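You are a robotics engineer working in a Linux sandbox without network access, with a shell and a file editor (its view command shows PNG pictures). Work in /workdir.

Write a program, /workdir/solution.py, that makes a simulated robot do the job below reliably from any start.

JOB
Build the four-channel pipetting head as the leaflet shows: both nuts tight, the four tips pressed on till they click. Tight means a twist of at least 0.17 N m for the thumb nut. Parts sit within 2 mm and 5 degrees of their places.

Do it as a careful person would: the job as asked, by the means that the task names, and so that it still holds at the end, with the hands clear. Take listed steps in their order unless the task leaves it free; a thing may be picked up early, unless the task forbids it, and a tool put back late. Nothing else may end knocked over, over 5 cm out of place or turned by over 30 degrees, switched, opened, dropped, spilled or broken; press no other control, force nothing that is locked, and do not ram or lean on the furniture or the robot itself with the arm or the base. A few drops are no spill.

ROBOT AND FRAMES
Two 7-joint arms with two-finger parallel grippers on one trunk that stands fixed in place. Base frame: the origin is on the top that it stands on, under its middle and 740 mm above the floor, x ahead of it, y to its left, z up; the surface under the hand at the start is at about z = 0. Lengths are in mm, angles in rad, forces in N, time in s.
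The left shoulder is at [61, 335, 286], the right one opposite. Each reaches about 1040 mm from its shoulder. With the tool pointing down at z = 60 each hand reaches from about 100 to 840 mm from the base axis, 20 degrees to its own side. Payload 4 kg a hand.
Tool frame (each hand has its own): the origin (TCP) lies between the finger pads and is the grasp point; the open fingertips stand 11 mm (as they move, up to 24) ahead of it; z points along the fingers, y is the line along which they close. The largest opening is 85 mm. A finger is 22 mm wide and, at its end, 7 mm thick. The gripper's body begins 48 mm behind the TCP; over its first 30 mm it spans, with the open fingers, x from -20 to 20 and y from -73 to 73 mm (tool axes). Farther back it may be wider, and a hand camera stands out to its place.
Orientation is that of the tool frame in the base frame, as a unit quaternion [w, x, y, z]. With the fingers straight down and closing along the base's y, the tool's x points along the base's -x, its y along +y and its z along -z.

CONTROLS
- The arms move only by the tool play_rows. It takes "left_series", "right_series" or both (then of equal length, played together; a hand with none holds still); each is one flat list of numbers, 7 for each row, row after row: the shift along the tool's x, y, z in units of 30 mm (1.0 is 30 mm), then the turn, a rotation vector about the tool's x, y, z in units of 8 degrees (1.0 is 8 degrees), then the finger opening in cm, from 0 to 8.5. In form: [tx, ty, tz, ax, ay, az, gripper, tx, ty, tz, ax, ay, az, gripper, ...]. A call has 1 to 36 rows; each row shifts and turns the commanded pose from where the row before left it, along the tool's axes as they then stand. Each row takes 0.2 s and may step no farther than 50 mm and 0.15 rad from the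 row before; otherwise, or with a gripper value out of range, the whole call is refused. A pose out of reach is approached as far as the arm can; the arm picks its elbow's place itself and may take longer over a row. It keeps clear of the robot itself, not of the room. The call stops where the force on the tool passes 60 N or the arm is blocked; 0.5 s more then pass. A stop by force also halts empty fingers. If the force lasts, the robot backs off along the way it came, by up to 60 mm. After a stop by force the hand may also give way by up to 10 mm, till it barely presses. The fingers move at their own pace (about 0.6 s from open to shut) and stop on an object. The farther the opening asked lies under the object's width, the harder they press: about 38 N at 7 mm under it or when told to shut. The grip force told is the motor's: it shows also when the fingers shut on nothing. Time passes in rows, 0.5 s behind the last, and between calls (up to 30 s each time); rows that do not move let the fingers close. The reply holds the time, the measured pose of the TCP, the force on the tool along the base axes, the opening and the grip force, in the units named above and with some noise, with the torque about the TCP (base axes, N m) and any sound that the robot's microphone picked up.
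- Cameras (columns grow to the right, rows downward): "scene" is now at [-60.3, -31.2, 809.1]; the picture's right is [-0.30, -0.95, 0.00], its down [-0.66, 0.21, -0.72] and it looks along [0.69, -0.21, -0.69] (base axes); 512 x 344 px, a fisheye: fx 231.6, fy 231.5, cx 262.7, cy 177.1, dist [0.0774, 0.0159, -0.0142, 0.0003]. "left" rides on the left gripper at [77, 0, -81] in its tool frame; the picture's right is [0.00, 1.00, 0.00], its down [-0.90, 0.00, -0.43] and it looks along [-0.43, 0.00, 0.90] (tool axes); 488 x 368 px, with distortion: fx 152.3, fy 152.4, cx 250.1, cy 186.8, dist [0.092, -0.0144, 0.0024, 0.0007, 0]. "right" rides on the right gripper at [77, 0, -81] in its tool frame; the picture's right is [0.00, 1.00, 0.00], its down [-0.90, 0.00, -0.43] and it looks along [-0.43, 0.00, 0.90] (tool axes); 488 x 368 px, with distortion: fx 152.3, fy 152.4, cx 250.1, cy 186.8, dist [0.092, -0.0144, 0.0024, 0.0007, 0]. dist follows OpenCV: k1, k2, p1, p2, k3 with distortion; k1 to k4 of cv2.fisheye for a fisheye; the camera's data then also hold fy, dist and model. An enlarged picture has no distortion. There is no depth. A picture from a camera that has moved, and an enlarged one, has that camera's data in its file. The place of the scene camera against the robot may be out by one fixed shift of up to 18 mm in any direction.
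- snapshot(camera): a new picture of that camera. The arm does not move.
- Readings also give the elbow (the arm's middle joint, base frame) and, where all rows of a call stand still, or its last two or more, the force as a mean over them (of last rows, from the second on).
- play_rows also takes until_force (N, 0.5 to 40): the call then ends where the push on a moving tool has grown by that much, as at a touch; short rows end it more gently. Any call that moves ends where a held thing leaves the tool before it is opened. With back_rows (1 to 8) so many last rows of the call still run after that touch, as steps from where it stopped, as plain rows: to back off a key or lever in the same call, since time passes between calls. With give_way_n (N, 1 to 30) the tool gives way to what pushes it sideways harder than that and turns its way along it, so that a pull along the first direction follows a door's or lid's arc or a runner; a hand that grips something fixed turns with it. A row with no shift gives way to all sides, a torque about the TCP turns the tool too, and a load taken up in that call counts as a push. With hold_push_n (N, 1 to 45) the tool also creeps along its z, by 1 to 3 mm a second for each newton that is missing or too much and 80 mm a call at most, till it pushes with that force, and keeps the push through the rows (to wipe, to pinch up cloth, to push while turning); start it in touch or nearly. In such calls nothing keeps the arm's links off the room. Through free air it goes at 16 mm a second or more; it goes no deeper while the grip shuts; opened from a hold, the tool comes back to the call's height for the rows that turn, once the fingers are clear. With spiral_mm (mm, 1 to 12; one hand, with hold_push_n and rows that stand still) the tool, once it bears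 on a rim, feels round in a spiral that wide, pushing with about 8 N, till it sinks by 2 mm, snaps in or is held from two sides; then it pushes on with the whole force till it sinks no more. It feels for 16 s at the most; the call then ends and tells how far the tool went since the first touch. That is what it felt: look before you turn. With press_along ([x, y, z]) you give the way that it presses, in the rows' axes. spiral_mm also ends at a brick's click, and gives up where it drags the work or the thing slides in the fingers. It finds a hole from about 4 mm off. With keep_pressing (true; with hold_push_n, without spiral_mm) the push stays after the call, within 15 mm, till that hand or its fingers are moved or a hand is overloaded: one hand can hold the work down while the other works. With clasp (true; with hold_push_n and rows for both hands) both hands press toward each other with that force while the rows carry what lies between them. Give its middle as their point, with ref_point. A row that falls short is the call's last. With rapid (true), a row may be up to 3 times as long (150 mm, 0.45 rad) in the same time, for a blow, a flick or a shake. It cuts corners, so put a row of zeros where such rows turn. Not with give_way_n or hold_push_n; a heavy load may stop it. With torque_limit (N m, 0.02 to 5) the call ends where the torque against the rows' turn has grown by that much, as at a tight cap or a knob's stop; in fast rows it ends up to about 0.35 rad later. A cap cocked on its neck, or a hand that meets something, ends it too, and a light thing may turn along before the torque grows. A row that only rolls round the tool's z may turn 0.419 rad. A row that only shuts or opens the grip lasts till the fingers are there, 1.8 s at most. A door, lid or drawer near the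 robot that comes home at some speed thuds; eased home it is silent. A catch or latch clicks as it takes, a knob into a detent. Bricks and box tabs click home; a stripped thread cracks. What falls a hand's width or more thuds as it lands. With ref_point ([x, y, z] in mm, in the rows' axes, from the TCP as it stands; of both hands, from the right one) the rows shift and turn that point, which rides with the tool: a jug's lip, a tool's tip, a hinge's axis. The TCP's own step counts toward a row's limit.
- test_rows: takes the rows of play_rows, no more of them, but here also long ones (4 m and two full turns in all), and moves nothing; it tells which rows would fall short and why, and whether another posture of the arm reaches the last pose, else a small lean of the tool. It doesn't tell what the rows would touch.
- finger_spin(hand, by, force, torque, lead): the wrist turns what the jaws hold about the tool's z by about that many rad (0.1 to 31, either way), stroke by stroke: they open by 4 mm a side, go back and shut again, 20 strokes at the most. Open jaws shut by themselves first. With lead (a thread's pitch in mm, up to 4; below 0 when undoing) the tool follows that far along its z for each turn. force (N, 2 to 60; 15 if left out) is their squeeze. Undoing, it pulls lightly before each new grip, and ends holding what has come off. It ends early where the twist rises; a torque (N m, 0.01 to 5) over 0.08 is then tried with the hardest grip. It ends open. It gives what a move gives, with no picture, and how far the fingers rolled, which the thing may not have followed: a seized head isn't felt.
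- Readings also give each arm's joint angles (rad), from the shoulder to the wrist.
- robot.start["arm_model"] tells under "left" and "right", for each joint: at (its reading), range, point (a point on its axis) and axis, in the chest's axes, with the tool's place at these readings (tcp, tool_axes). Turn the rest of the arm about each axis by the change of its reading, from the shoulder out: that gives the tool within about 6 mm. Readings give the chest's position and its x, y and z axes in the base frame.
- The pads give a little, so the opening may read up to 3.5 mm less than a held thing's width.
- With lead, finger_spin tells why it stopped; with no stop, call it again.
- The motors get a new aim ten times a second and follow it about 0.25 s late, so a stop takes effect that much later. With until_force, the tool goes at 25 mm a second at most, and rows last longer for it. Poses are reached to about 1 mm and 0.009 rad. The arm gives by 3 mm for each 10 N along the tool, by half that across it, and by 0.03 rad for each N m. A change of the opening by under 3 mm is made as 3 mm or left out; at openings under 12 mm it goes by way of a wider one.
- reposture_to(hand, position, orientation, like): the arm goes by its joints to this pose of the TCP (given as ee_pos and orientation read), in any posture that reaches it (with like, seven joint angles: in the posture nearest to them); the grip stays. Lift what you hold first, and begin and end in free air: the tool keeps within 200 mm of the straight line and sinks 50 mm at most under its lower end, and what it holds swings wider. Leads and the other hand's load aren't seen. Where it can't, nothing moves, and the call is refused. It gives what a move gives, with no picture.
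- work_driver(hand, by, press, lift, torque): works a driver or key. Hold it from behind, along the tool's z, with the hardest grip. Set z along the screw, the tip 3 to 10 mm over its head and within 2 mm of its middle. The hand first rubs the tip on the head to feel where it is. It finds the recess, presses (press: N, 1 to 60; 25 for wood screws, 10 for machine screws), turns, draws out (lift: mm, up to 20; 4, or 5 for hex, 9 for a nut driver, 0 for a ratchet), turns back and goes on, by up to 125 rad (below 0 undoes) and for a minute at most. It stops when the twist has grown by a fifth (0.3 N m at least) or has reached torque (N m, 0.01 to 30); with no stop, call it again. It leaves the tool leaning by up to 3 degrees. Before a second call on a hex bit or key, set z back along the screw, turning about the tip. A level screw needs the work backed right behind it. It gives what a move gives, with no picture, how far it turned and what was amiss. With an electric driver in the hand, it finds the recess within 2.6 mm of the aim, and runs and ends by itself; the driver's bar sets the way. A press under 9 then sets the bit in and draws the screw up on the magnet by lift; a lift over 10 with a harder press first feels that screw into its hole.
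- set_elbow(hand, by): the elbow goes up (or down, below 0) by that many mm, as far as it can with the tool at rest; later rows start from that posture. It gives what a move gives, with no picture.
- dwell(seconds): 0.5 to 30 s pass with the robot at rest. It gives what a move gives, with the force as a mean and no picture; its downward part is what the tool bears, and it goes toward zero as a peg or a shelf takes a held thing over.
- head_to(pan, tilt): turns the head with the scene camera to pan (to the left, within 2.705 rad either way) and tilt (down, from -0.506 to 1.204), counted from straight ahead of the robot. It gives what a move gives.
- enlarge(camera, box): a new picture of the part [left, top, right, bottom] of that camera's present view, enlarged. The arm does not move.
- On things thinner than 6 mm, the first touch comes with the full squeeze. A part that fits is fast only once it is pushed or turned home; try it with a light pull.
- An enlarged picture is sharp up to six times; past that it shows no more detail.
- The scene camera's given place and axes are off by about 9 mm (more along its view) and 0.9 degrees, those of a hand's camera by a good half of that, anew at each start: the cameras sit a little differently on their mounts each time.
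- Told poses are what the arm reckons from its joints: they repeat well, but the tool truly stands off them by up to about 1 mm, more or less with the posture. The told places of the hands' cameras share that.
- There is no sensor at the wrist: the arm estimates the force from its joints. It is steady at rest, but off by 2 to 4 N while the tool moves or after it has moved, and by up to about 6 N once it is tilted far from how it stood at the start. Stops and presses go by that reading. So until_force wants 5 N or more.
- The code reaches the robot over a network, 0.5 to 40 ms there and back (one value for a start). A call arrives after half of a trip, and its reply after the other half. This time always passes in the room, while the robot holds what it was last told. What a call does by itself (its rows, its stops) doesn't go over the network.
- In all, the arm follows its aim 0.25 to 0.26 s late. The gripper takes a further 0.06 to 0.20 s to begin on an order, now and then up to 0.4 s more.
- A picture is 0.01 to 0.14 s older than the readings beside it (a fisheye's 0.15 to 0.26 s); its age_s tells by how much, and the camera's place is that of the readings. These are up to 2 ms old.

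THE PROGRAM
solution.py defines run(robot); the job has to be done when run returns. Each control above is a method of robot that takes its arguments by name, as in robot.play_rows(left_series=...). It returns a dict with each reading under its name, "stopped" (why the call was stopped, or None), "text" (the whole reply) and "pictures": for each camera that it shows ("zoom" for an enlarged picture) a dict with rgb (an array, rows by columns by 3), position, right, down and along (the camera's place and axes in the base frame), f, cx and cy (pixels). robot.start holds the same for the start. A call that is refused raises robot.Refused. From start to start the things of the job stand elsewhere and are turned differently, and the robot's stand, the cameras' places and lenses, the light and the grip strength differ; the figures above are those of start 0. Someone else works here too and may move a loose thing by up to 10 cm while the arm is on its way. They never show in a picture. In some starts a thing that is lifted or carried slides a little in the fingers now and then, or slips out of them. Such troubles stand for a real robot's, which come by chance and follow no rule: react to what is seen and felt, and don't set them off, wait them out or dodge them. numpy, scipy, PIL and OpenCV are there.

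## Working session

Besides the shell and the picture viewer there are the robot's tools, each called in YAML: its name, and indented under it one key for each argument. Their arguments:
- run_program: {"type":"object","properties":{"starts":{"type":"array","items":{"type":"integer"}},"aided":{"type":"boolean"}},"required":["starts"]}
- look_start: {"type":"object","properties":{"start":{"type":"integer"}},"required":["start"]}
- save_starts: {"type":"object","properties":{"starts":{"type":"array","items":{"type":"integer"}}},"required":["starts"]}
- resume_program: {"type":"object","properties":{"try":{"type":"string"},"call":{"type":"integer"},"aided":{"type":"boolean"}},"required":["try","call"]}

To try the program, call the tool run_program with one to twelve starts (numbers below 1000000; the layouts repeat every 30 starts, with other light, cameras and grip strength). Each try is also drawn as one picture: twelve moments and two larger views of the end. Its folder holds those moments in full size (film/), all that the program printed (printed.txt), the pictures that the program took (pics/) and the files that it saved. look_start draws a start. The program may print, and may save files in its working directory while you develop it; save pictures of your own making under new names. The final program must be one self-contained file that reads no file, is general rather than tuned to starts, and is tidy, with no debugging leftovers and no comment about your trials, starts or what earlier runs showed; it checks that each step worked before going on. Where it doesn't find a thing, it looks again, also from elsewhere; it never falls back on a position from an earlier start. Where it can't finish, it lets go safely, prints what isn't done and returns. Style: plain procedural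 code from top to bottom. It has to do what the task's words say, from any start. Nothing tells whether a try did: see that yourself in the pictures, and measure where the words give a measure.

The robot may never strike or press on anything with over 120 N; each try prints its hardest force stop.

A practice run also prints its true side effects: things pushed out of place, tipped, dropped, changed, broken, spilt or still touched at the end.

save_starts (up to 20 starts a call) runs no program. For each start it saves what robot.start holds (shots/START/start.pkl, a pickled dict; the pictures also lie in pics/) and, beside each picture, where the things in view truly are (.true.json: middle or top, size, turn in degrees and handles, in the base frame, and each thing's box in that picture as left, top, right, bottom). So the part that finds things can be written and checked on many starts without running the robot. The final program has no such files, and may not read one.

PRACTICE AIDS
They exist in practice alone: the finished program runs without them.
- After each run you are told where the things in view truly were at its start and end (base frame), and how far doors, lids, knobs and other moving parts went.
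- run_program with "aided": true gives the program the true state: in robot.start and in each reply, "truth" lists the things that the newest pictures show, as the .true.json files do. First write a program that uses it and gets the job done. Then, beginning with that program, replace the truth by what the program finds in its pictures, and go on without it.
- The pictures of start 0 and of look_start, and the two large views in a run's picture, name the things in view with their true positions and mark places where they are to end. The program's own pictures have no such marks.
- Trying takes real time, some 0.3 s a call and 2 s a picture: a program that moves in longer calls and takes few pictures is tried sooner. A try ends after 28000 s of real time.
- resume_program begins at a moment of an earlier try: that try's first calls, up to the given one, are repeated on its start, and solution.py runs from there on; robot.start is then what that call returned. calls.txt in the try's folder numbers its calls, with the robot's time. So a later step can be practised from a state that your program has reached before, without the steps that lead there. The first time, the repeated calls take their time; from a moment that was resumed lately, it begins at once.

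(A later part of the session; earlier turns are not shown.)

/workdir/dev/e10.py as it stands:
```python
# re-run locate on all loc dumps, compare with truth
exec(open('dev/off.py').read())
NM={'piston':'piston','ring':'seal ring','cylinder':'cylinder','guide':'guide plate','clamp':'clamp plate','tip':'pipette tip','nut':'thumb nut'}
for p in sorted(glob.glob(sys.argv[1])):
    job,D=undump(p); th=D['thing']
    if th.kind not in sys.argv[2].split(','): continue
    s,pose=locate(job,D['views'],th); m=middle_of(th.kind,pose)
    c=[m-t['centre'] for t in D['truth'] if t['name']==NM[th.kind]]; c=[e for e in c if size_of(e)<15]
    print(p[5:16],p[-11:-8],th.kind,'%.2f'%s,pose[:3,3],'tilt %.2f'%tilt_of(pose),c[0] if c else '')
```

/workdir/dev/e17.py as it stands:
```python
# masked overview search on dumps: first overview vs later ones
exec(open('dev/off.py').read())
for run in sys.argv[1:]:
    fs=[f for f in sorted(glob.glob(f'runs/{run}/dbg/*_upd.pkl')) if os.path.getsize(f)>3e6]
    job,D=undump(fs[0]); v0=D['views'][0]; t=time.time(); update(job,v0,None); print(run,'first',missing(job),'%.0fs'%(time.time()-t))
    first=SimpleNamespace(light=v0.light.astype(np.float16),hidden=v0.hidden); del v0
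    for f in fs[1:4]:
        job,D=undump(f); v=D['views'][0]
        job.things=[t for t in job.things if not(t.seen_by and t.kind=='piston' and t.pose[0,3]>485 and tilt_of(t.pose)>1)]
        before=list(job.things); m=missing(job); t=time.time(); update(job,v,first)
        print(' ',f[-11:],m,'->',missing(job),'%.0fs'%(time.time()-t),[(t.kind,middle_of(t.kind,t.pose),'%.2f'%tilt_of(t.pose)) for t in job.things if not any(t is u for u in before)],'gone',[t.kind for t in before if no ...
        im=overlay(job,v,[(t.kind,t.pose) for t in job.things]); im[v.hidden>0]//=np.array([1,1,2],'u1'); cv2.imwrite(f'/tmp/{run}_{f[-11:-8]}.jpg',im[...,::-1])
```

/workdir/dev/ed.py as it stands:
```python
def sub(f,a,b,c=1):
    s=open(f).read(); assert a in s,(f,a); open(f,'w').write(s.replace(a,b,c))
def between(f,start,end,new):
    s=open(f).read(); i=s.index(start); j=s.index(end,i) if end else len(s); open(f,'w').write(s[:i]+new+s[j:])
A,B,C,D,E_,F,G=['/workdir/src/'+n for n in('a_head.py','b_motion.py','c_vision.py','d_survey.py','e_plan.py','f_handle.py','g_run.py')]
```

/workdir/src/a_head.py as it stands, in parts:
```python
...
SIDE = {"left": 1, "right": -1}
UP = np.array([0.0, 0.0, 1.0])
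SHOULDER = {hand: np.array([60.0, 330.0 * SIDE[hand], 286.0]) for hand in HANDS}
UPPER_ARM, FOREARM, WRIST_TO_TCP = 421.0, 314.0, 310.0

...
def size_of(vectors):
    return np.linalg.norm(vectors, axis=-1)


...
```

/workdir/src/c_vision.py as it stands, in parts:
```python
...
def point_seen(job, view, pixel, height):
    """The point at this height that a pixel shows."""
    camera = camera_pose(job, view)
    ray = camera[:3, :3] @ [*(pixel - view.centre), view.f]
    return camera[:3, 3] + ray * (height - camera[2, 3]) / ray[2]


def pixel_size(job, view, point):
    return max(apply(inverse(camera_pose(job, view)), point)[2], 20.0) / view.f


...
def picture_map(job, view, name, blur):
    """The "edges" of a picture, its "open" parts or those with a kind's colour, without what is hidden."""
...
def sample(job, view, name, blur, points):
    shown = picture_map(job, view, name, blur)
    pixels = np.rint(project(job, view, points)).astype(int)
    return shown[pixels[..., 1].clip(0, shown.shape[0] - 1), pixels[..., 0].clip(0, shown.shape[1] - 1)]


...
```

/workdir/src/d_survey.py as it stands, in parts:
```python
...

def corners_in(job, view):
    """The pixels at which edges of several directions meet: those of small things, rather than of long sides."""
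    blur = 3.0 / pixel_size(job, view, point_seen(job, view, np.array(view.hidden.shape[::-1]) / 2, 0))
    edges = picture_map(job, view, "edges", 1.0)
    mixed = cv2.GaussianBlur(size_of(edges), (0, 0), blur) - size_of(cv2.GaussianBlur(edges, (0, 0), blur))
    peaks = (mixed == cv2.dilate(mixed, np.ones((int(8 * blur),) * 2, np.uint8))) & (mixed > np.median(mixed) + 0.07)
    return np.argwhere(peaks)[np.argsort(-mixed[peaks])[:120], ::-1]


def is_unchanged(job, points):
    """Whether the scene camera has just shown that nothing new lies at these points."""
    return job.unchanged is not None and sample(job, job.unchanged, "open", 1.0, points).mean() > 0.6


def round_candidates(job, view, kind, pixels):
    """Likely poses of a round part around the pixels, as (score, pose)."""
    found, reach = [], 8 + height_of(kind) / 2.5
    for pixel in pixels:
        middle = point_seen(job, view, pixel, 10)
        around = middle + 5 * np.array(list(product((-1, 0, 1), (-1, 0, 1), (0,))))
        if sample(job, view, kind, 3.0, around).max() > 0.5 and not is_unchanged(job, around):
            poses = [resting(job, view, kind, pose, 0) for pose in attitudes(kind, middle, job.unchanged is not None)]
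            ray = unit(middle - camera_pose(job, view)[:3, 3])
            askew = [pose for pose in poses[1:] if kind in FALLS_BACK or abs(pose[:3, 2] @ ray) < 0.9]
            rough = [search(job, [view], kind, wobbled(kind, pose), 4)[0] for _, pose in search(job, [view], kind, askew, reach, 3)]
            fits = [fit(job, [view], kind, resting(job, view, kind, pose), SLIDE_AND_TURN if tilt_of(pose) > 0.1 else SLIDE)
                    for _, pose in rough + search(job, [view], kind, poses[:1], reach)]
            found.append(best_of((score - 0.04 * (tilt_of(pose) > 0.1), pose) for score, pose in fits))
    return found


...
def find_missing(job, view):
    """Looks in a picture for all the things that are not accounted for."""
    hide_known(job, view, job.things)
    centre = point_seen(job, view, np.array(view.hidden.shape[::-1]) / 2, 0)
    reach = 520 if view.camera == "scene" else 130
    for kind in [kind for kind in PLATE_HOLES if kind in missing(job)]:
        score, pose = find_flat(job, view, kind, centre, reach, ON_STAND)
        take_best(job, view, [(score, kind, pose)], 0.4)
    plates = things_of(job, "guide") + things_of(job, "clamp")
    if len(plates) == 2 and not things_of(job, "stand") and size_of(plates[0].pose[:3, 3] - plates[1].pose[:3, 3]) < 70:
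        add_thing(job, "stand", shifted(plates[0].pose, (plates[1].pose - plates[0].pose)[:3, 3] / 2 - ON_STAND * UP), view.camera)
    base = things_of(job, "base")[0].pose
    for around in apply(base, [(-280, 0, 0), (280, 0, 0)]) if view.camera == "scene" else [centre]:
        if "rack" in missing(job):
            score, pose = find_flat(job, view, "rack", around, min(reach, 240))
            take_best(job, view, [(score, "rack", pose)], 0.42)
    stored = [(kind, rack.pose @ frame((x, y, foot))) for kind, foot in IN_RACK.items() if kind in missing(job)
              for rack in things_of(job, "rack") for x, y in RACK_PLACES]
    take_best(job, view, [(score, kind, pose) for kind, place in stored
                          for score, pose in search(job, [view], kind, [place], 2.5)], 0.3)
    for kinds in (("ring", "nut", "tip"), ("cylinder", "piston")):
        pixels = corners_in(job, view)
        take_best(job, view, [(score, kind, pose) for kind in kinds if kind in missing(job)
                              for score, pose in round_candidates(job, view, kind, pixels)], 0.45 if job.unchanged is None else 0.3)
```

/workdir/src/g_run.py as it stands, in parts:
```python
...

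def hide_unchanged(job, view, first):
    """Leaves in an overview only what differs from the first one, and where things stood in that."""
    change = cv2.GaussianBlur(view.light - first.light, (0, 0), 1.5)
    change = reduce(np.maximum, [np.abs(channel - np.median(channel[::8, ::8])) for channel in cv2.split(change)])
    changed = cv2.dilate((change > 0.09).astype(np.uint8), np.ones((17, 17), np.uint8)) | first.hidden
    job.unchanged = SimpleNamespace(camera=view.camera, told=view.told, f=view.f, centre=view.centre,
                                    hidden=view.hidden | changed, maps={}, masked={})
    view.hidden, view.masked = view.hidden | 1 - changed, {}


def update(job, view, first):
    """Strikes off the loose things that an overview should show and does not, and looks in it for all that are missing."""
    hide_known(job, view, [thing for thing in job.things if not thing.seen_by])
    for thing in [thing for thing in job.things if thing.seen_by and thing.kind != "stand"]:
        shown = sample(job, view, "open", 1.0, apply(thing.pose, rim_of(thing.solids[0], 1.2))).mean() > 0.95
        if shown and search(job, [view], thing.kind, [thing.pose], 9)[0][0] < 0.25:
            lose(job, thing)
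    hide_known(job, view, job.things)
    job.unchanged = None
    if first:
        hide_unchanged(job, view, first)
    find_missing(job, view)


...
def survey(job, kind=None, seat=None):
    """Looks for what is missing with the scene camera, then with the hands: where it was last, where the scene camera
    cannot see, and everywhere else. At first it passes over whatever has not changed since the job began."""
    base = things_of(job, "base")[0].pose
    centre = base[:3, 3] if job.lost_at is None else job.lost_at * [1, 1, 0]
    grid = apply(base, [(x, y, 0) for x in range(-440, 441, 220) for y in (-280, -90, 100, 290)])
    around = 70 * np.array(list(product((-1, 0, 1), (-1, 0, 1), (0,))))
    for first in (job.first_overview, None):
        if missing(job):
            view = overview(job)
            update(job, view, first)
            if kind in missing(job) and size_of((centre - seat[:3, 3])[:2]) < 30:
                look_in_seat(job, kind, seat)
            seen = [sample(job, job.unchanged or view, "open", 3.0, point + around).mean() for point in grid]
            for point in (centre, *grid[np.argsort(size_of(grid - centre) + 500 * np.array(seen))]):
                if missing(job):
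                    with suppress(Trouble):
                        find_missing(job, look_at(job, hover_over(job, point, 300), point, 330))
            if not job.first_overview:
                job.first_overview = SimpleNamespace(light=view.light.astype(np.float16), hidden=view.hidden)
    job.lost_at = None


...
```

View /tmp/a.jpg

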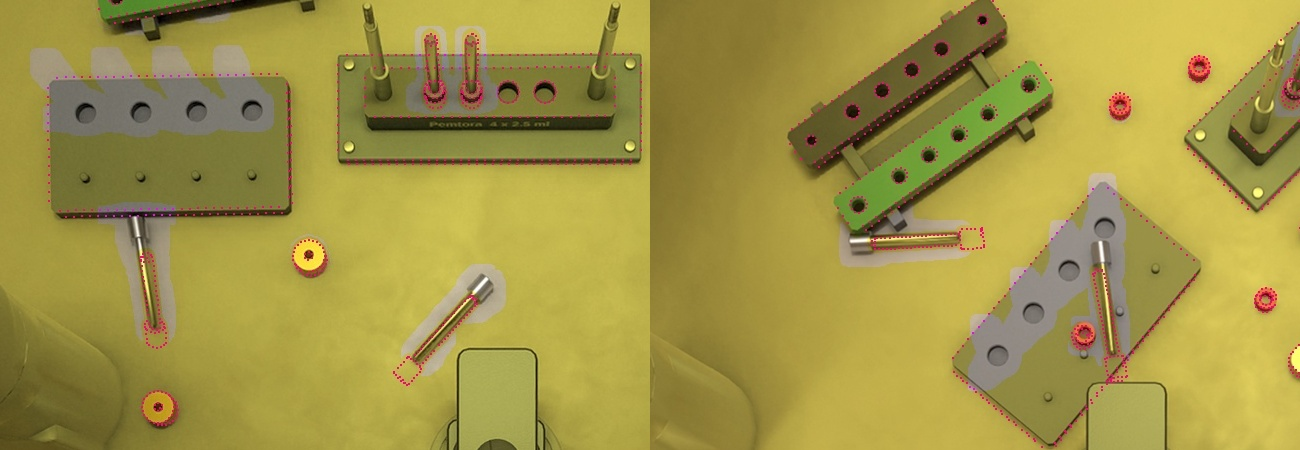

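```bash
cd /workdir && python3 - <<'EOF'
exec(open('dev/ed.py').read())
between(G,'def hide_unchanged(','def update(','''def unchanged_part(view, first):
    """A stand-in for an overview in which only that is open which is the same as in the first one, and was empty then."""
    change = cv2.GaussianBlur(view.light - first.light, (0, 0), 1.5)
    change = reduce(np.maximum, [np.abs(channel - np.median(channel[::8, ::8])) for channel in cv2.split(change)])
    changed = cv2.dilate((change > 0.09).astype(np.uint8), np.ones((17, 17), np.uint8))
    return SimpleNamespace(camera=view.camera, told=view.told, f=view.f, centre=view.centre,
                           hidden=view.hidden | first.hidden | changed, maps={}, masked={})


''')
sub(G,'''    job.unchanged = None
    if first:
        hide_unchanged(job, view, first)
''','''    job.unchanged = first and unchanged_part(view, first)
''')
between(D,'def corners_in(','def is_unchanged(','')
sub(D,'''points).mean() > 0.6


''','''points).mean() > 0.3


def corners_in(job, view):
    """The points at which edges of several directions meet: those of small things, rather than of long sides."""
    blur = 3.0 / pixel_size(job, view, point_seen(job, view, np.array(view.hidden.shape[::-1]) / 2, 0))
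    edges = picture_map(job, view, "edges", 1.0)
    mixed = cv2.GaussianBlur(size_of(edges), (0, 0), blur) - size_of(cv2.GaussianBlur(edges, (0, 0), blur))
    peaks = (mixed == cv2.dilate(mixed, np.ones((int(8 * blur),) * 2, np.uint8))) & (mixed > np.median(mixed) + 0.07)
    points = [point_seen(job, view, pixel, 10) for pixel in np.argwhere(peaks)[np.argsort(-mixed[peaks]), ::-1]]
    return [point for point in points if not is_unchanged(job, point)][:120]


''')
sub(D,'''def round_candidates(job, view, kind, pixels):
    """Likely poses of a round part around the pixels, as (score, pose)."""''','''def round_candidates(job, view, kind, points):
    """Likely poses of a round part around the points, as (score, pose)."""''')
sub(D,'''    for pixel in pixels:
        middle = point_seen(job, view, pixel, 10)
        around = middle + 5 * np.array(list(product((-1, 0, 1), (-1, 0, 1), (0,))))
        if sample(job, view, kind, 3.0, around).max() > 0.5 and not is_unchanged(job, around):
''','''    for middle in points:
        if sample(job, view, kind, 3.0, middle + 5 * AROUND).max() > 0.5:
''')
sub(D,"        pixels = corners_in(job, view)","        points = corners_in(job, view)")
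sub(D,"round_candidates(job, view, kind, pixels)]","round_candidates(job, view, kind, points)]")
sub(A,"UP = np.array([0.0, 0.0, 1.0])\n","UP = np.array([0.0, 0.0, 1.0])\nAROUND = np.array(list(product((-1, 0, 1), (-1, 0, 1), (0,))))\n")
sub(G,"    around = 70 * np.array(list(product((-1, 0, 1), (-1, 0, 1), (0,))))\n","")
sub(G,"point + around","point + 70 * AROUND")
sub('/workdir/dev/e17.py',"im[v.hidden>0]","im[job.unchanged.hidden==0]")
EOF
python3 dev/e17.py 028_start41 028_start47 028_start43; python3 dev/e10.py 'runs/028_start4[179]/dbg/*_loc.pkl' piston
```

```text
028_start41 first [] 22s
  012_upd.pkl ['piston'] -> [] 4s [('piston', array([152.33, 262.16,   7.  ]), '1.57')] gone []
  015_upd.pkl ['piston'] -> [] 5s [('piston', array([116.84,  31.89,   7.  ]), '1.57'), ('piston', array([122.77, 249.35,  39.04]), '0.55')] gone []
  018_upd.pkl ['piston'] -> [] 4s [('piston', array([116.89,  31.9 ,   7.  ]), '1.57'), ('piston', array([123.14, 249.33,  39.04]), '0.55')] gone []
028_start47 first ['tip'] 27s
  021_upd.pkl ['piston'] -> [] 5s [('piston', array([158.08,  14.22,  19.  ]), '1.57')] gone []
  030_upd.pkl ['piston'] -> [] 5s [('piston', array([204.35, 165.77,   7.  ]), '1.57')] gone []
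  039_upd.pkl ['piston'] -> [] 6s [('piston', array([157.91,  14.17,  19.  ]), '1.57')] gone []
028_start43 first ['ring'] 24s
  077_upd.pkl ['tip'] -> [] 2s [('tip', array([ 278.07, -248.08,   18.2 ]), '1.57')] gone []Traceback (most recent call last):
  File "/workdir/dev/e10.py", line 7, in <module>
    s,pose=locate(job,D['views'],th); m=middle_of(th.kind,pose)
           ~~~~~~^^^^^^^^^^^^^^^^^^^
  File "/workdir/src/f_handle.py", line 15, in locate
    poses = [resting(job, near, kind, pose) for pose in attitudes(kind, middle_of(kind, thing.pose), fallen)]
                                                        ~~~~~~~~~^^^^^^^^^^^^^^^^^^^^^^^^^^^^^^^^^^^^^^^^^^^
  File "/workdir/src/d_survey.py", line 39, in attitudes
    turns += [(tilt, yaw) for tilt in ((0.5, 1.0) if squat else (0.25, 0.55, 0.95) * fallen)
                                                                ~~~~~~~~~~~~~~~~~~~^~~~~~~~
TypeError: can't multiply sequence by non-int of type 'numpy.bool'
```

```bash
cd /workdir && ls && wc -l src/*.py && ls dev && cat dev/b.sh && cat dev/ed.py
```

```text
dbg
dev
log.txt
old
pics
runs
shots
solution.py
src
start0
  202 src/a_head.py
  308 src/b_motion.py
  344 src/c_vision.py
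  143 src/d_survey.py
  180 src/e_plan.py
  344 src/f_handle.py
  222 src/g_run.py
 1743 total
b.sh
cal_left.npy
cal_right.npy
calbase.py
dbg.py
e1.py
e10.py
e11.py
e12.py
e13.py
e14.py
e15.py
e16.py
e17.py
e2.py
e3.py
e4.py
e5.py
e6.py
e7.py
e8.py
e9.py
ed.py
lg.sh
meas.py
mkres.py
mont.py
mos.py
off.py
ortho.py
sl.py
t1.py
t2.py
t3.py
t4.py
t5.py
t6.py
t7.py
t8.py
t9.py
tlib.py
undef.py
xlib.py
z_drop.py
z_log.py
z_smoke.py
z_state.py
z_tip.py
#!/bin/bash
cat "$@" > /workdir/solution.py
def sub(f,a,b,c=1):
    s=open(f).read(); assert a in s,(f,a); open(f,'w').write(s.replace(a,b,c))
def between(f,start,end,new):
    s=open(f).read(); i=s.index(start); j=s.index(end,i) if end else len(s); open(f,'w').write(s[:i]+new+s[j:])
A,B,C,D,E_,F,G=['/workdir/src/'+n for n in('a_head.py','b_motion.py','c_vision.py','d_survey.py','e_plan.py','f_handle.py','g_run.py')]
```

```bash
cd /workdir && cat src/a_head.py src/b_motion.py
```

```text
"""Builds the four-channel pipetting head.

The scene camera finds the things, each hand's camera is calibrated on the head's foot, and then every part is
looked at from near by, gripped, checked in the hand, put in its place by feel and checked there.
Lengths are in mm, angles in rad, and poses are 4 x 4 matrices in the robot's base frame.
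"""
from contextlib import suppress
from functools import lru_cache, reduce
from itertools import product
from types import SimpleNamespace

import cv2
import numpy as np
from scipy.spatial.transform import Rotation

HANDS = ("left", "right")
SIDE = {"left": 1, "right": -1}
UP = np.array([0.0, 0.0, 1.0])
AROUND = np.array(list(product((-1, 0, 1), (-1, 0, 1), (0,))))
SHOULDER = {hand: np.array([60.0, 330.0 * SIDE[hand], 286.0]) for hand in HANDS}
UPPER_ARM, FOREARM, WRIST_TO_TCP = 421.0, 314.0, 310.0

# The leaflet's steps: each kind of part, its places along the head's foot and the height at which it sits there.
CHANNELS = (-40.5, -13.5, 13.5, 40.5)
STUDS = (-78.0, 78.0)
PLACES = {"piston": CHANNELS, "guide": (0.0,), "ring": CHANNELS, "cylinder": CHANNELS, "clamp": (0.0,), "nut": STUDS,
          "tip": CHANNELS}
SEAT = {"piston": 20.0, "guide": 62.0, "ring": 70.0, "cylinder": 79.0, "clamp": 120.0, "nut": 128.0, "tip": 128.0}
MOUTH = {"piston": 30.0, "guide": 141.5, "ring": 103.0, "cylinder": 103.0, "clamp": 142.5, "nut": 141.5, "tip": 142.5}
NAME = {"piston": "piston", "guide": "guide plate", "ring": "seal ring", "cylinder": "cylinder", "clamp": "clamp plate",
        "nut": "thumb nut", "tip": "tip"}
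FALLS_BACK = {"ring": 0.55, "nut": 0.35}
FIRST_TOUCH = {"nut": 5.3, "tip": 3.7}
THREAD_PITCH, NUT_TORQUE, LAST_TORQUE, WOUND_BACK = 1.0, 0.2, 0.28, 1.3
MOST_TILT = 0.03

# Where the pads may press on a part: its width there, the lowest and highest height, and heights to aim at.
GRIP = {"piston": (8.0, 22, 80, (66,)), "ring": (15.4, 0, 9, (4.5,)), "cylinder": (16.0, 0, 41, (30, 20)),
        "nut": (24.0, 4, 14, (9,)), "tip": (11.6, 12, 34, (25.5,)), "guide": (30.0, 0, 8, (4,)), "clamp": (30.0, 0, 8, (4,))}
SPARE, HOVER, MOST_LEAN = 10.0, 45.0, 0.55

# Round parts as (radius, height) outlines, from the foot outward, up and in again.
PROFILE = {
    "piston": [(0, 0), (7, 0), (7, 16), (4, 16), (4, 80.5), (2.6, 83), (0, 83)],
    "ring": [(4.3, 0.8), (5, 0), (7.6, 0), (7.6, 9), (5, 9), (4.3, 8.2)],
    "cylinder": [(0, 32), (4.3, 32), (4.3, 1), (5.3, 0), (8, 0), (8, 41), (4.4, 41), (4.4, 55.5), (3, 63.3), (0, 63.3)],
    "nut": [(3, 0.9), (3.9, 0), (8, 0), (8, 4), (11.9, 4), (11.9, 14), (3.1, 14)],
    "tip": [(0, 16), (4.7, 16), (4.7, 0), (6.2, 0), (6.2, 16), (5.6, 16), (4.9, 42), (0.8, 84), (0, 84)],
}
PLATE_HOLES = {"guide": (5.6, 6.0), "clamp": (5.4, 3.8)}
RACK_PLACES = [(x, y) for x in (-63, -21, 21, 63) for y in (-25, 25)]
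IN_RACK = {"piston": 4.0, "tip": 12.0}
ON_STAND = 14.0
TABLE_REACH = (560.0, 365.0)

# The room that things take, as rounded prisms: middle x and y, half length, half width, corner radius, foot, top.
SOLIDS = {
    "piston": [(0, 0, 0, 0, 7, 0, 16), (0, 0, 0, 0, 4, 16, 83)],
    "ring": [(0, 0, 0, 0, 7.6, 0, 9)],
    "cylinder": [(0, 0, 0, 0, 8, 0, 41), (0, 0, 0, 0, 4.4, 41, 63.3)],
    "nut": [(0, 0, 0, 0, 12, 0, 14)],
    "tip": [(0, 0, 0, 0, 6.2, 0, 16), (0, 0, 0, 0, 5.4, 16, 50), (0, 0, 0, 0, 3, 50, 84)],
    "guide": [(0, 0, 92, 15, 0, 0, 8)],
    "clamp": [(0, 0, 92, 15, 0, 0, 8)],
    "base": [(0, 0, 115, 40, 0, 0, 8), (0, 0, 92, 18, 0, 8, 30), *[(x, 0, 0, 0, 6.3, 30, 62) for x in STUDS],
             *[(x, 0, 0, 0, 4.4, 62, 141.5) for x in STUDS]],
    "rack": [(0, 0, 90, 50, 0, 0, 12), *[(x, y, 0, 0, 3.5, 12, 24) for x, y in RACK_PLACES]],
    "stand": [(-60, 0, 5, 53, 0, 0, 14), (60, 0, 5, 53, 0, 0, 14), (0, 0, 60, 10, 0, 0, 6)],
    "leaflet": [(0, 148.5, 212, 150, 0, -120, 0)],
    "wall": [(0, 150, 700, 150, 0, 0, 900)],
    "table": [(0, 0, 1500, 1500, 0, -100, 0)],
    "robot": [(0, 0, 0, 0, 55, 0, 45), (0, 0, 0, 0, 30, 45, 330), (2, 0, 72, 22, 4, 105, 142),
              (60, 330, 0, 0, 52, 0, 345), (60, -330, 0, 0, 52, 0, 345)],
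}
SUPPORTS = ("table", "base", "rack", "stand")

# Colours against the table's: ranges of log(red / green), log(blue / green) and log(brightness).
SLATE = ((-0.25, 0.1), (0.06, 0.32), (-3, 0.15))
TINT = {
    "piston": [((-0.2, 0.25), (-0.3, 0.25), (-3, 3))],
    "cylinder": [((-0.15, 0.25), (-0.35, 0.06), (-1.3, 3)), ((-0.15, 0.2), (-0.3, 0.2), (-0.1, 3))],
    "ring": [((0.35, 3), (-0.5, 0.4), (-3, 3))],
    "nut": [((-0.25, 0.6), (-3, -0.33), (-3, 3)), ((-0.25, 0.2), (-3, 0.05), (0.4, 3))],
    "tip": [((-3, -0.18), (0.25, 3), (-3, 3))],
    "guide": [((-3, -0.3), (-3, 0.05), (-3, 3))],
    "clamp": [((-0.2, 0.15), (0.0, 0.32), (-3, -0.4))],
    "base": [SLATE],
    "rack": [SLATE],
    "leaflet": [((-0.15, 0.1), (0.0, 0.2), (0.0, 3))],
    "wall": [((0.0, 0.3), (-0.4, -0.08), (-3, 0.1))],
}


class Trouble(Exception):
    """A step went wrong; the job may try it again."""


# ---------------------------------------------------------------- geometry

def frame(position=(0, 0, 0), turn=(0, 0, 0)):
    pose = np.eye(4)
    pose[:3, :3] = Rotation.from_rotvec(turn).as_matrix()
    pose[:3, 3] = position
    return pose


def spin(angle):
    return frame(turn=(0, 0, angle))


def inverse(pose):
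    back = np.eye(4)
    back[:3, :3] = pose[:3, :3].T
    back[:3, 3] = -pose[:3, 3] @ pose[:3, :3]
    return back


def apply(pose, points):
    return np.asarray(points, float) @ pose[:3, :3].T + pose[:3, 3]


def shifted(pose, by):
    moved = np.array(pose)
    moved[..., :3, 3] += by
    return moved


def turn_of(pose):
    return Rotation.from_matrix(pose[:3, :3]).as_rotvec()


def size_of(vectors):
    return np.linalg.norm(vectors, axis=-1)


def unit(vectors):
    return vectors / (size_of(vectors)[..., None] + 1e-12)


def heading(vector):
    return np.arctan2(vector[1], vector[0])


def tilt_of(pose):
    return np.arccos(np.clip(pose[..., 2, 2], -1, 1))


def blend(start, end, share):
    pose = start @ frame(turn=share * turn_of(inverse(start) @ end))
    pose[:3, 3] = start[:3, 3] + share * (end[:3, 3] - start[:3, 3])
    return pose


def height_of(kind):
    return max(solid[6] for solid in SOLIDS[kind])


def middle_of(kind, pose):
    return apply(pose, height_of(kind) / 2 * UP)


@lru_cache(None)
def rim_of(solid, shrink=1.0):
    """Points round the foot and round the top of a solid."""
    x, y, length, width, radius, foot, top = solid
    angle = np.arange(16) * np.pi / 8
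    out = np.column_stack([np.cos(angle), np.sin(angle)])
    flat = [x, y] + shrink * (out / np.abs(out).max(axis=1, keepdims=True) * [length, width] + out * radius)
    return np.vstack([np.column_stack([flat, np.full(16, z)]) for z in (foot, top)])


def lowest_point(kind, pose):
    return apply(pose, np.vstack([rim_of(solid) for solid in SOLIDS[kind]]))[:, 2].min()


def right_way_up(kind, pose):
    """Of the two poses of a ring, which is the same at both ends, the one that points up."""
    return pose @ frame(height_of(kind) * UP, (np.pi, 0, 0)) if kind == "ring" and pose[2, 2] < 0 else pose


def add_thing(job, kind, pose, seen_by=None):
    """Notes a thing. A loose one is noted with the camera that saw it, a fixed or mounted one without."""
    thing = SimpleNamespace(kind=kind, pose=right_way_up(kind, pose), seen_by=seen_by, solids=SOLIDS[kind],
                            examined=False)
    job.things.append(thing)
    return thing


def lose(job, thing):
    """Strikes a thing off the list, and notes where to look for it first."""
    job.things = [other for other in job.things if other is not thing]
    job.lost_at = thing.pose[:3, 3]


def things_of(job, kind):
    return [thing for thing in job.things if thing.kind == kind]


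def loose(job, kind):
    return [thing for thing in things_of(job, kind) if thing.seen_by]


# ---------------------------------------------------------------- the arms and the room they need

def arm_shape(hand, position, pointing):
    """With the elbow up: the way from the shoulder to the wrist, and the forearm's direction."""
    reach = position - WRIST_TO_TCP * pointing - SHOULDER[hand]
    span = size_of(reach)
    bend = np.arccos(np.clip((span ** 2 - UPPER_ARM ** 2 - FOREARM ** 2) / (2 * UPPER_ARM * FOREARM), -1, 1))
    slope = np.arccos(reach[..., 2] / span) + np.arctan2(UPPER_ARM * np.sin(bend), FOREARM + UPPER_ARM * np.cos(bend))
    return reach, unit(reach * [1, 1, 0]) * np.sin(slope)[..., None] + UP * np.cos(slope)[..., None]


def roll_of(hand, poses):
    """The last joint's angle: 0 where the camera is on the outside of the wrist's bend."""
    forearm = arm_shape(hand, poses[..., :3, 3], poses[..., :3, 2])[1]
    return np.arctan2((forearm * poses[..., :3, 1]).sum(-1), (forearm * poses[..., :3, 0]).sum(-1))


def tool_pose(hand, position, roll, pointing=-UP):
    position, pointing = np.array(position, float), unit(np.array(pointing, float))
    aside = unit(np.cross(pointing, arm_shape(hand, position, pointing)[1]))
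    pose = np.eye(4)
    pose[:3] = np.column_stack([np.cross(aside, pointing), aside, pointing, position])
    return pose @ spin(-roll)


def strain(hand, poses):
    """How near the poses lie to the arm's limits: 0 where it is at ease, 1 or more where it cannot go."""
    pointing = poses[..., :3, 2]
    reach, forearm = arm_shape(hand, poses[..., :3, 3], pointing)
    kink = np.arccos(np.clip((forearm * pointing).sum(-1), -1, 1))
    twist = np.arccos(np.clip((unit(np.cross(forearm, pointing)) * unit(np.cross(UP, reach))).sum(-1), -1, 1))
    return np.max([0 * kink, (320 - size_of(reach)) / 65, (size_of(reach) - 620) / 100, (220 - size_of(reach[..., :2])) / 120,
                   (kink - 1.7) / 0.28, (0.6 - kink) / 0.35, (twist - 1.0) / 0.9,
                   (np.abs(roll_of(hand, poses)) - 1.7) / 1.0], axis=0)


def fingertip(opening):
    return np.interp(opening, (16, 30, 45, 85), (24.2, 23.4, 22, 11))


@lru_cache(None)
def gripper_balls(opening):
    """The gripper and the wrist as balls (x, y, z, radius) in the tool frame."""
    inner, tip = opening / 2, fingertip(opening - 10)
    finger = [(x, inner + 3.2, z, 3.2) for x in (-7.8, -2.6, 2.6, 7.8) for z in np.linspace(tip - 3.2, -10, 6)]
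    finger += [(x, inner + y, tip, 0) for x in (-11, 11) for y in (0, 6.5)]
    finger += [(x, inner + 13, z, 0) for x in (-8, 8) for z in np.linspace(tip - 7, -19, 6)]
    finger += [(0, inner + 6.5, z, 6.5) for z in np.linspace(tip - 12, -19, 4)]
    finger += [(0, inner + 6, -32, 15), (0, inner + 19, -32, 15), (0, inner + 22, -52, 20), (0, 50, -70, 21),
               (0, 25, -67, 20), (0, 20, -90, 27), (63, 30, -153, 23)]
    finger += [(-43, 4, -95, 13), (-43, 4, -108, 13), (-55, 5, -83, 0), *[(-55, 15, z, 0) for z in (-83, -101, -120)]]
    middle = [(0, 0, -67, 20), (0, 0, -120, 43), (0, 0, -155, 45), (82, 0, -98, 25), (55, 0, -115, 20),
              (63, 0, -153, 23), *[(0, 0, z, 55) for z in (-200, -245, -290, -325)]]
    return np.vstack([finger, np.array(finger) * [1, -1, 1, 1], middle])


def part_balls(kind, hold):
    """A held part as balls in the tool frame."""
    if kind not in PROFILE:
        balls = np.array([(x, y, 4, 4) for x in np.linspace(-88, 88, 23) for y in (-11, 11)])
    else:
        balls = np.array([(0, 0, z, radius) for *_, radius, foot, top in SOLIDS[kind] for z in np.linspace(foot, top, 4)])
        balls[:, 2] = np.clip(balls[:, 2], balls[:, 3], height_of(kind) - balls[:, 3])
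    return np.column_stack([apply(hold, balls[:, :3]), balls[:, 3]])


def arm_links(job, hand):
    """An arm as it stands, as things."""
    tool = measured(job, hand)
    joints = [SHOULDER[hand], np.array(job.reading[hand + "_elbow"]), apply(tool, -WRIST_TO_TCP * UP), tool[:3, 3]]
    links = []
    for start, end, radius in zip(joints, joints[1:], (65, 55, 80)):
        along = unit(end - start)
        pose = frame(start, unit(np.cross(UP, along)) * np.arccos(np.clip(along[2], -1, 1)))
        links.append(SimpleNamespace(kind="robot", pose=pose, seen_by=None,
                                     solids=[(0, 0, 0, 0, radius, -30, size_of(end - start) + 30)]))
    return links


def gaps(things, poses, balls, most=30.0):
    """For each solid of the things near by and each pose of the balls, the least gap between them."""
    points = (np.einsum("nij,kj->nki", poses[:, :3, :3], balls[:, :3]) + poses[:, None, :3, 3]).reshape(-1, 3)
    radii = np.tile(balls[:, 3], len(poses))
    low, high = points.T - radii - most, points.T + radii + most
    least = [np.full(len(poses), most)]
    for thing in things:
        doubt = 25.0 if thing.kind == "wall" else 1.5 if thing.seen_by else 0.0
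        corners = apply(thing.pose, np.vstack([rim_of(solid) for solid in thing.solids]))
        within = (low < corners.max(axis=0)[:, None] + doubt) & (high > corners.min(axis=0)[:, None] - doubt)
        near = np.flatnonzero(within[0] & within[1] & within[2])
        local = apply(inverse(thing.pose), points[near])
        for x, y, length, width, radius, foot, top in thing.solids if len(near) else ():
            over = np.abs(local[:, :2] - [x, y]) - [length, width]
            side = size_of(np.maximum(over, 0)) + np.minimum(over.max(axis=1), 0) - radius - doubt
            end = np.maximum(foot - local[:, 2], local[:, 2] - top)
            gap = np.full(len(points), most)
            gap[near] = np.hypot(np.maximum(side, 0), np.maximum(end, 0)) + np.minimum(np.maximum(side, end), 0) - radii[near]
            least.append(gap.reshape(len(poses), len(balls)).min(axis=1))
    return np.array(least)


def room_at(things, points, most=30.0):
    """How far each point lies from the nearest of the things."""
    return gaps(things, shifted(np.tile(np.eye(4), (len(points), 1, 1)), points), np.zeros((1, 4)), most).min(axis=0)


# ---------------------------------------------------------------- moving the hands

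def measured(job, hand):
    w, x, y, z = job.reading[hand + "_orientation"]
    return frame(job.reading[hand + "_ee_pos"], Rotation.from_quat([x, y, z, w]).as_rotvec())


def series(job, hand, path):
    rows, at = [], job.aim[hand]
    for pose in path:
        step = inverse(at) @ pose
        rows += [*(step[:3, 3] / 30), *(turn_of(step) / np.radians(8)), job.opening[hand] / 10]
        at = pose
    return {hand + "_series": [float(value) for value in rows]}


def play(job, hand, path, rest=0, **options):
    """Plays a row for each pose, then still rows. Tells why the robot stopped, or None."""
    path = list(path) + [path[-1] if len(path) else job.aim[hand]] * rest
    for first in range(0, len(path), 36):
        part = path[first:first + 36]
        job.reading = job.robot.play_rows(**series(job, hand, part), **options)
        job.aim[hand] = part[-1]
        if job.reading["stopped"] or options.keys() & {"hold_push_n", "give_way_n"}:
            job.aim[hand] = measured(job, hand)
            return job.reading["stopped"]
    return None


def steps(start, end, step):
    """Poses along a straight way, in even steps."""
    count = int(np.ceil(max(size_of(end[:3, 3] - start[:3, 3]) / step, size_of(turn_of(inverse(start) @ end)) / 0.05, 0.1)))
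    return [blend(start, end, (index + 1) / count) for index in range(count)]


def swing(hand, start, end, step=36.0, turn=0.11):
    """Poses along a straight way, gently begun and ended, on which the last joint turns evenly."""
    first, last = [np.array([*pose[:3, 3], *pose[:3, 2], roll_of(hand, pose)]) for pose in (start, end)]
    shares = np.linspace(0, 1, 13)
    marks = [tool_pose(hand, at[:3], at[6], at[3:6]) for at in first + shares[:, None] * (last - first)]
    effort = np.cumsum([0] + [max(size_of(move[:3, 3]) / step, size_of(turn_of(move)) / turn, 1e-3)
                              for move in (inverse(one) @ other for one, other in zip(marks, marks[1:]))])
    paces = np.cumsum([0.4, *[1] * int(effort[-1]), 0.6, *[0.25] * int(effort[-1] > 0.5)])
    shares = np.interp(paces / paces[-1] * effort[-1], effort, shares)
    return [tool_pose(hand, at[:3], at[6], at[3:6]) for at in first + shares[:, None] * (last - first)]


def move(job, hand, path, rest=0):
    """Goes along a path through free air and checks that the hand has arrived."""
    stopped = play(job, hand, path, rest)
    for allowed in (3, 3, 7):
        off = inverse(path[-1]) @ measured(job, hand)
        if not stopped and size_of(off[:3, 3]) < allowed and size_of(turn_of(off)) < allowed / 100:
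            job.aim[hand] = blend(path[-1], measured(job, hand), 0.4 if rest else 0.0)
            return
        stopped = stopped or play(job, hand, [], 3)
    job.aim[hand] = measured(job, hand)
    raise Trouble(f"the {hand} hand did not get to {np.round(path[-1][:3, 3])} ({stopped or 'out of reach'})")


def feel_toward(job, hand, goal, force, step=3.0):
    """Goes slowly toward the goal till it touches something. Tells how far short of it the hand has stayed."""
    if size_of(goal[:3, 3] - job.aim[hand][:3, 3]) > 0.2:
        play(job, hand, steps(job.aim[hand], goal, step), until_force=force)
    return size_of(goal[:3, 3] - measured(job, hand)[:3, 3])


def set_fingers(job, hand, opening):
    job.opening[hand] = opening
    play(job, hand, [], 3)
    return job.reading[hand + "_opening"]


def other_hand(hand):
    return HANDS[1 - HANDS.index(hand)]


def load_of(job, hand):
    """The gripper and what it holds, as balls."""
    held = job.held and job.held.hand == hand
    return np.vstack([gripper_balls(job.opening[hand]), *([part_balls(job.held.kind, job.held.hold)] if held else [])])


def clearance(job, hand, poses):
    """The room that the hand has at each pose. It needs less from the robot, which keeps clear of itself."""
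    robot = things_of(job, "robot") + arm_links(job, other_hand(hand))
    room = gaps([thing for thing in job.things if thing.kind != "robot"], np.array(poses), load_of(job, hand))
    return np.minimum(room.min(axis=0), gaps(robot, np.array(poses), load_of(job, hand)).min(axis=0) * 4 + 16)


def arch(job, hand, start, goal):
    """The lowest way that goes up, across and down with room to spare, or None. A long way also stays over
    whatever part may stand unnoticed on the table."""
    lowest = min(start[2, 3], goal[2, 3])
    if size_of((goal - start)[:2, 3]) > 110:
        lowest = max(lowest, 90 + load_of(job, hand)[:, 2:].sum(axis=1).max())
    for height in range(int(lowest), 470, 20):
        corners = [start, *[shifted(pose, max(0, height - pose[2, 3]) * UP) for pose in (start, goal)], goal]
        across = np.array([corners[1], *swing(hand, corners[1], corners[2], 12.0, 0.07)])
        share = np.minimum(np.arange(len(across)), np.arange(len(across))[::-1])
        at_ease = strain(hand, across).max() < max(1.08, strain(hand, start) + 0.05)
        if at_ease and np.all(clearance(job, hand, across) > np.minimum(4 + 3 * share, 20)):
            upright = [clearance(job, hand, [low, *steps(low, high, 8.0)]) for low, high in (corners[:2], corners[:1:-1])]
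            if all(room.min() > min(1.0, room[0] - 1.0) for room in upright):
                return [pose for one, other in zip(corners, corners[1:]) if not np.allclose(one, other, atol=1e-3)
                        for pose in swing(hand, one, other)] or [goal]
    return None


def way_out(job, hand, pose):
    """The pose a little to one side of this one from which the hand can rise most freely."""
    asides = [shifted(pose, (90 * np.cos(yaw), 90 * np.sin(yaw), 15)) for yaw in np.arange(12) * np.pi / 6]
    columns = [np.array([shifted(aside, rise * UP) for rise in range(0, 200, 20)]) for aside in asides]
    columns.sort(key=lambda column: 25 * strain(hand, column).max() - clearance(job, hand, column).min())
    return next((column[0] for column in columns[:6] if arch(job, hand, pose, column[0])), pose)


def robot_agrees(job, hand, path):
    """Asks the robot whether its joints and its own body let the hand follow a path."""
    marks = path[::-1][::int(np.ceil(len(path) / 36))][::-1]
    try:
        return "would fall short" not in job.robot.test_rows(**series(job, hand, marks))["text"]
    except job.robot.Refused:
        return True


def route(job, hand, goal, beyond=None):
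    """A free path to the goal, from which the hand can also go straight on to the pose beyond; or None.
    It leaves the parking pose by the ready pose, and tight corners sideways."""
    if goal is not job.ready[hand]:
        park(job, other_hand(hand))
    if is_parked(job, hand):
        start, lead = job.ready[hand], swing(hand, job.aim[hand], job.ready[hand])
    else:
        raise_elbow(job, hand)
        start, lead = job.aim[hand], []
    for detour in range(3):
        stops = [way_out(job, hand, start), *[job.ready[hand]] * (detour - 1), way_out(job, hand, goal)] if detour else []
        legs = [arch(job, hand, *ends) for ends in zip([start, *stops], [*stops, goal])]
        if all(legs):
            path = sum(legs, lead)
            if robot_agrees(job, hand, path + (steps(goal, beyond, 15.0) if beyond is not None else [])):
                return path
    return None


def raise_elbow(job, hand):
    """Brings the elbow back up if it has drifted aside of the upright plane through the shoulder and the wrist."""
    tool = measured(job, hand)
    aside = unit(np.cross(UP, arm_shape(hand, tool[:3, 3], tool[:3, 2])[0]))
    if abs((job.reading[hand + "_elbow"] - SHOULDER[hand]) @ aside) > 130 and job.aim[hand] is not job.raised_at:
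        job.reading = job.robot.set_elbow(hand=hand, by=200)
        job.aim[hand] = job.raised_at = measured(job, hand)


def is_parked(job, hand):
    return size_of(job.aim[hand][:3, 3] - job.parking[hand][:3, 3]) < 20


def travel(job, hand, goal, rest=3):
    path = route(job, hand, goal)
    if path is None:
        raise Trouble(f"the {hand} hand has no free way to {np.round(goal[:3, 3])}")
    move(job, hand, path, rest)


def unwind(job, hand, goal):
    """Takes an arm by its joints to a pose in free air, into the posture that has the elbow up."""
    x, y, z, w = Rotation.from_matrix(goal[:3, :3]).as_quat()
    like = [-SIDE[hand] * float(heading(goal[:3, 3] - SHOULDER[hand])), 0, 0, 1.4, 0, 1.3, 0]
    job.reading = job.robot.reposture_to(hand=hand, position=goal[:3, 3].tolist(), like=like,
                                         orientation=[float(part) for part in (w, x, y, z)])
    job.aim[hand] = measured(job, hand)


def park(job, hand):
    """Takes an arm out of the way; one that is stuck first feels its way back and up."""
    if is_parked(job, hand):
        return
    try:
        travel(job, hand, job.ready[hand], 0)
    except Trouble:
        feel_toward(job, hand, job.aim[hand] @ frame(-40 * UP), 15, 5.0)
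        feel_toward(job, hand, shifted(job.aim[hand], max(0, 380 - job.aim[hand][2, 3]) * UP), 15, 5.0)
        job.aim[hand] = measured(job, hand)
        if job.aim[hand][2, 3] < 280:
            raise
        unwind(job, hand, job.ready[hand])
    unwind(job, hand, job.parking[hand])


def raise_the_arms(job):
    """Parks both arms high over the table, each toward where its hand began, since no wall stands that way."""
    bearings = {hand: heading(job.aim[hand][:3, 3] - SHOULDER[hand]) for hand in HANDS}
    crowding = max(0, bearings["right"] - bearings["left"] - 0.8) / 2
    for hand in HANDS:
        around = frame(SHOULDER[hand] * [1, 1, 0], (bearings[hand] + SIDE[hand] * crowding) * UP)
        job.parking[hand] = tool_pose(hand, apply(around, (460, 0, 810)), 0, around[:3, :3] @ (1, 0, -0.3))
        job.ready[hand] = tool_pose(hand, apply(around, (330, 0, 380)), 0)
        move(job, hand, steps(job.aim[hand], shifted(job.aim[hand], max(1, 380 - job.aim[hand][2, 3]) * UP), 20))
        unwind(job, hand, job.ready[hand])
        move(job, hand, swing(hand, job.aim[hand], job.parking[hand]))
```

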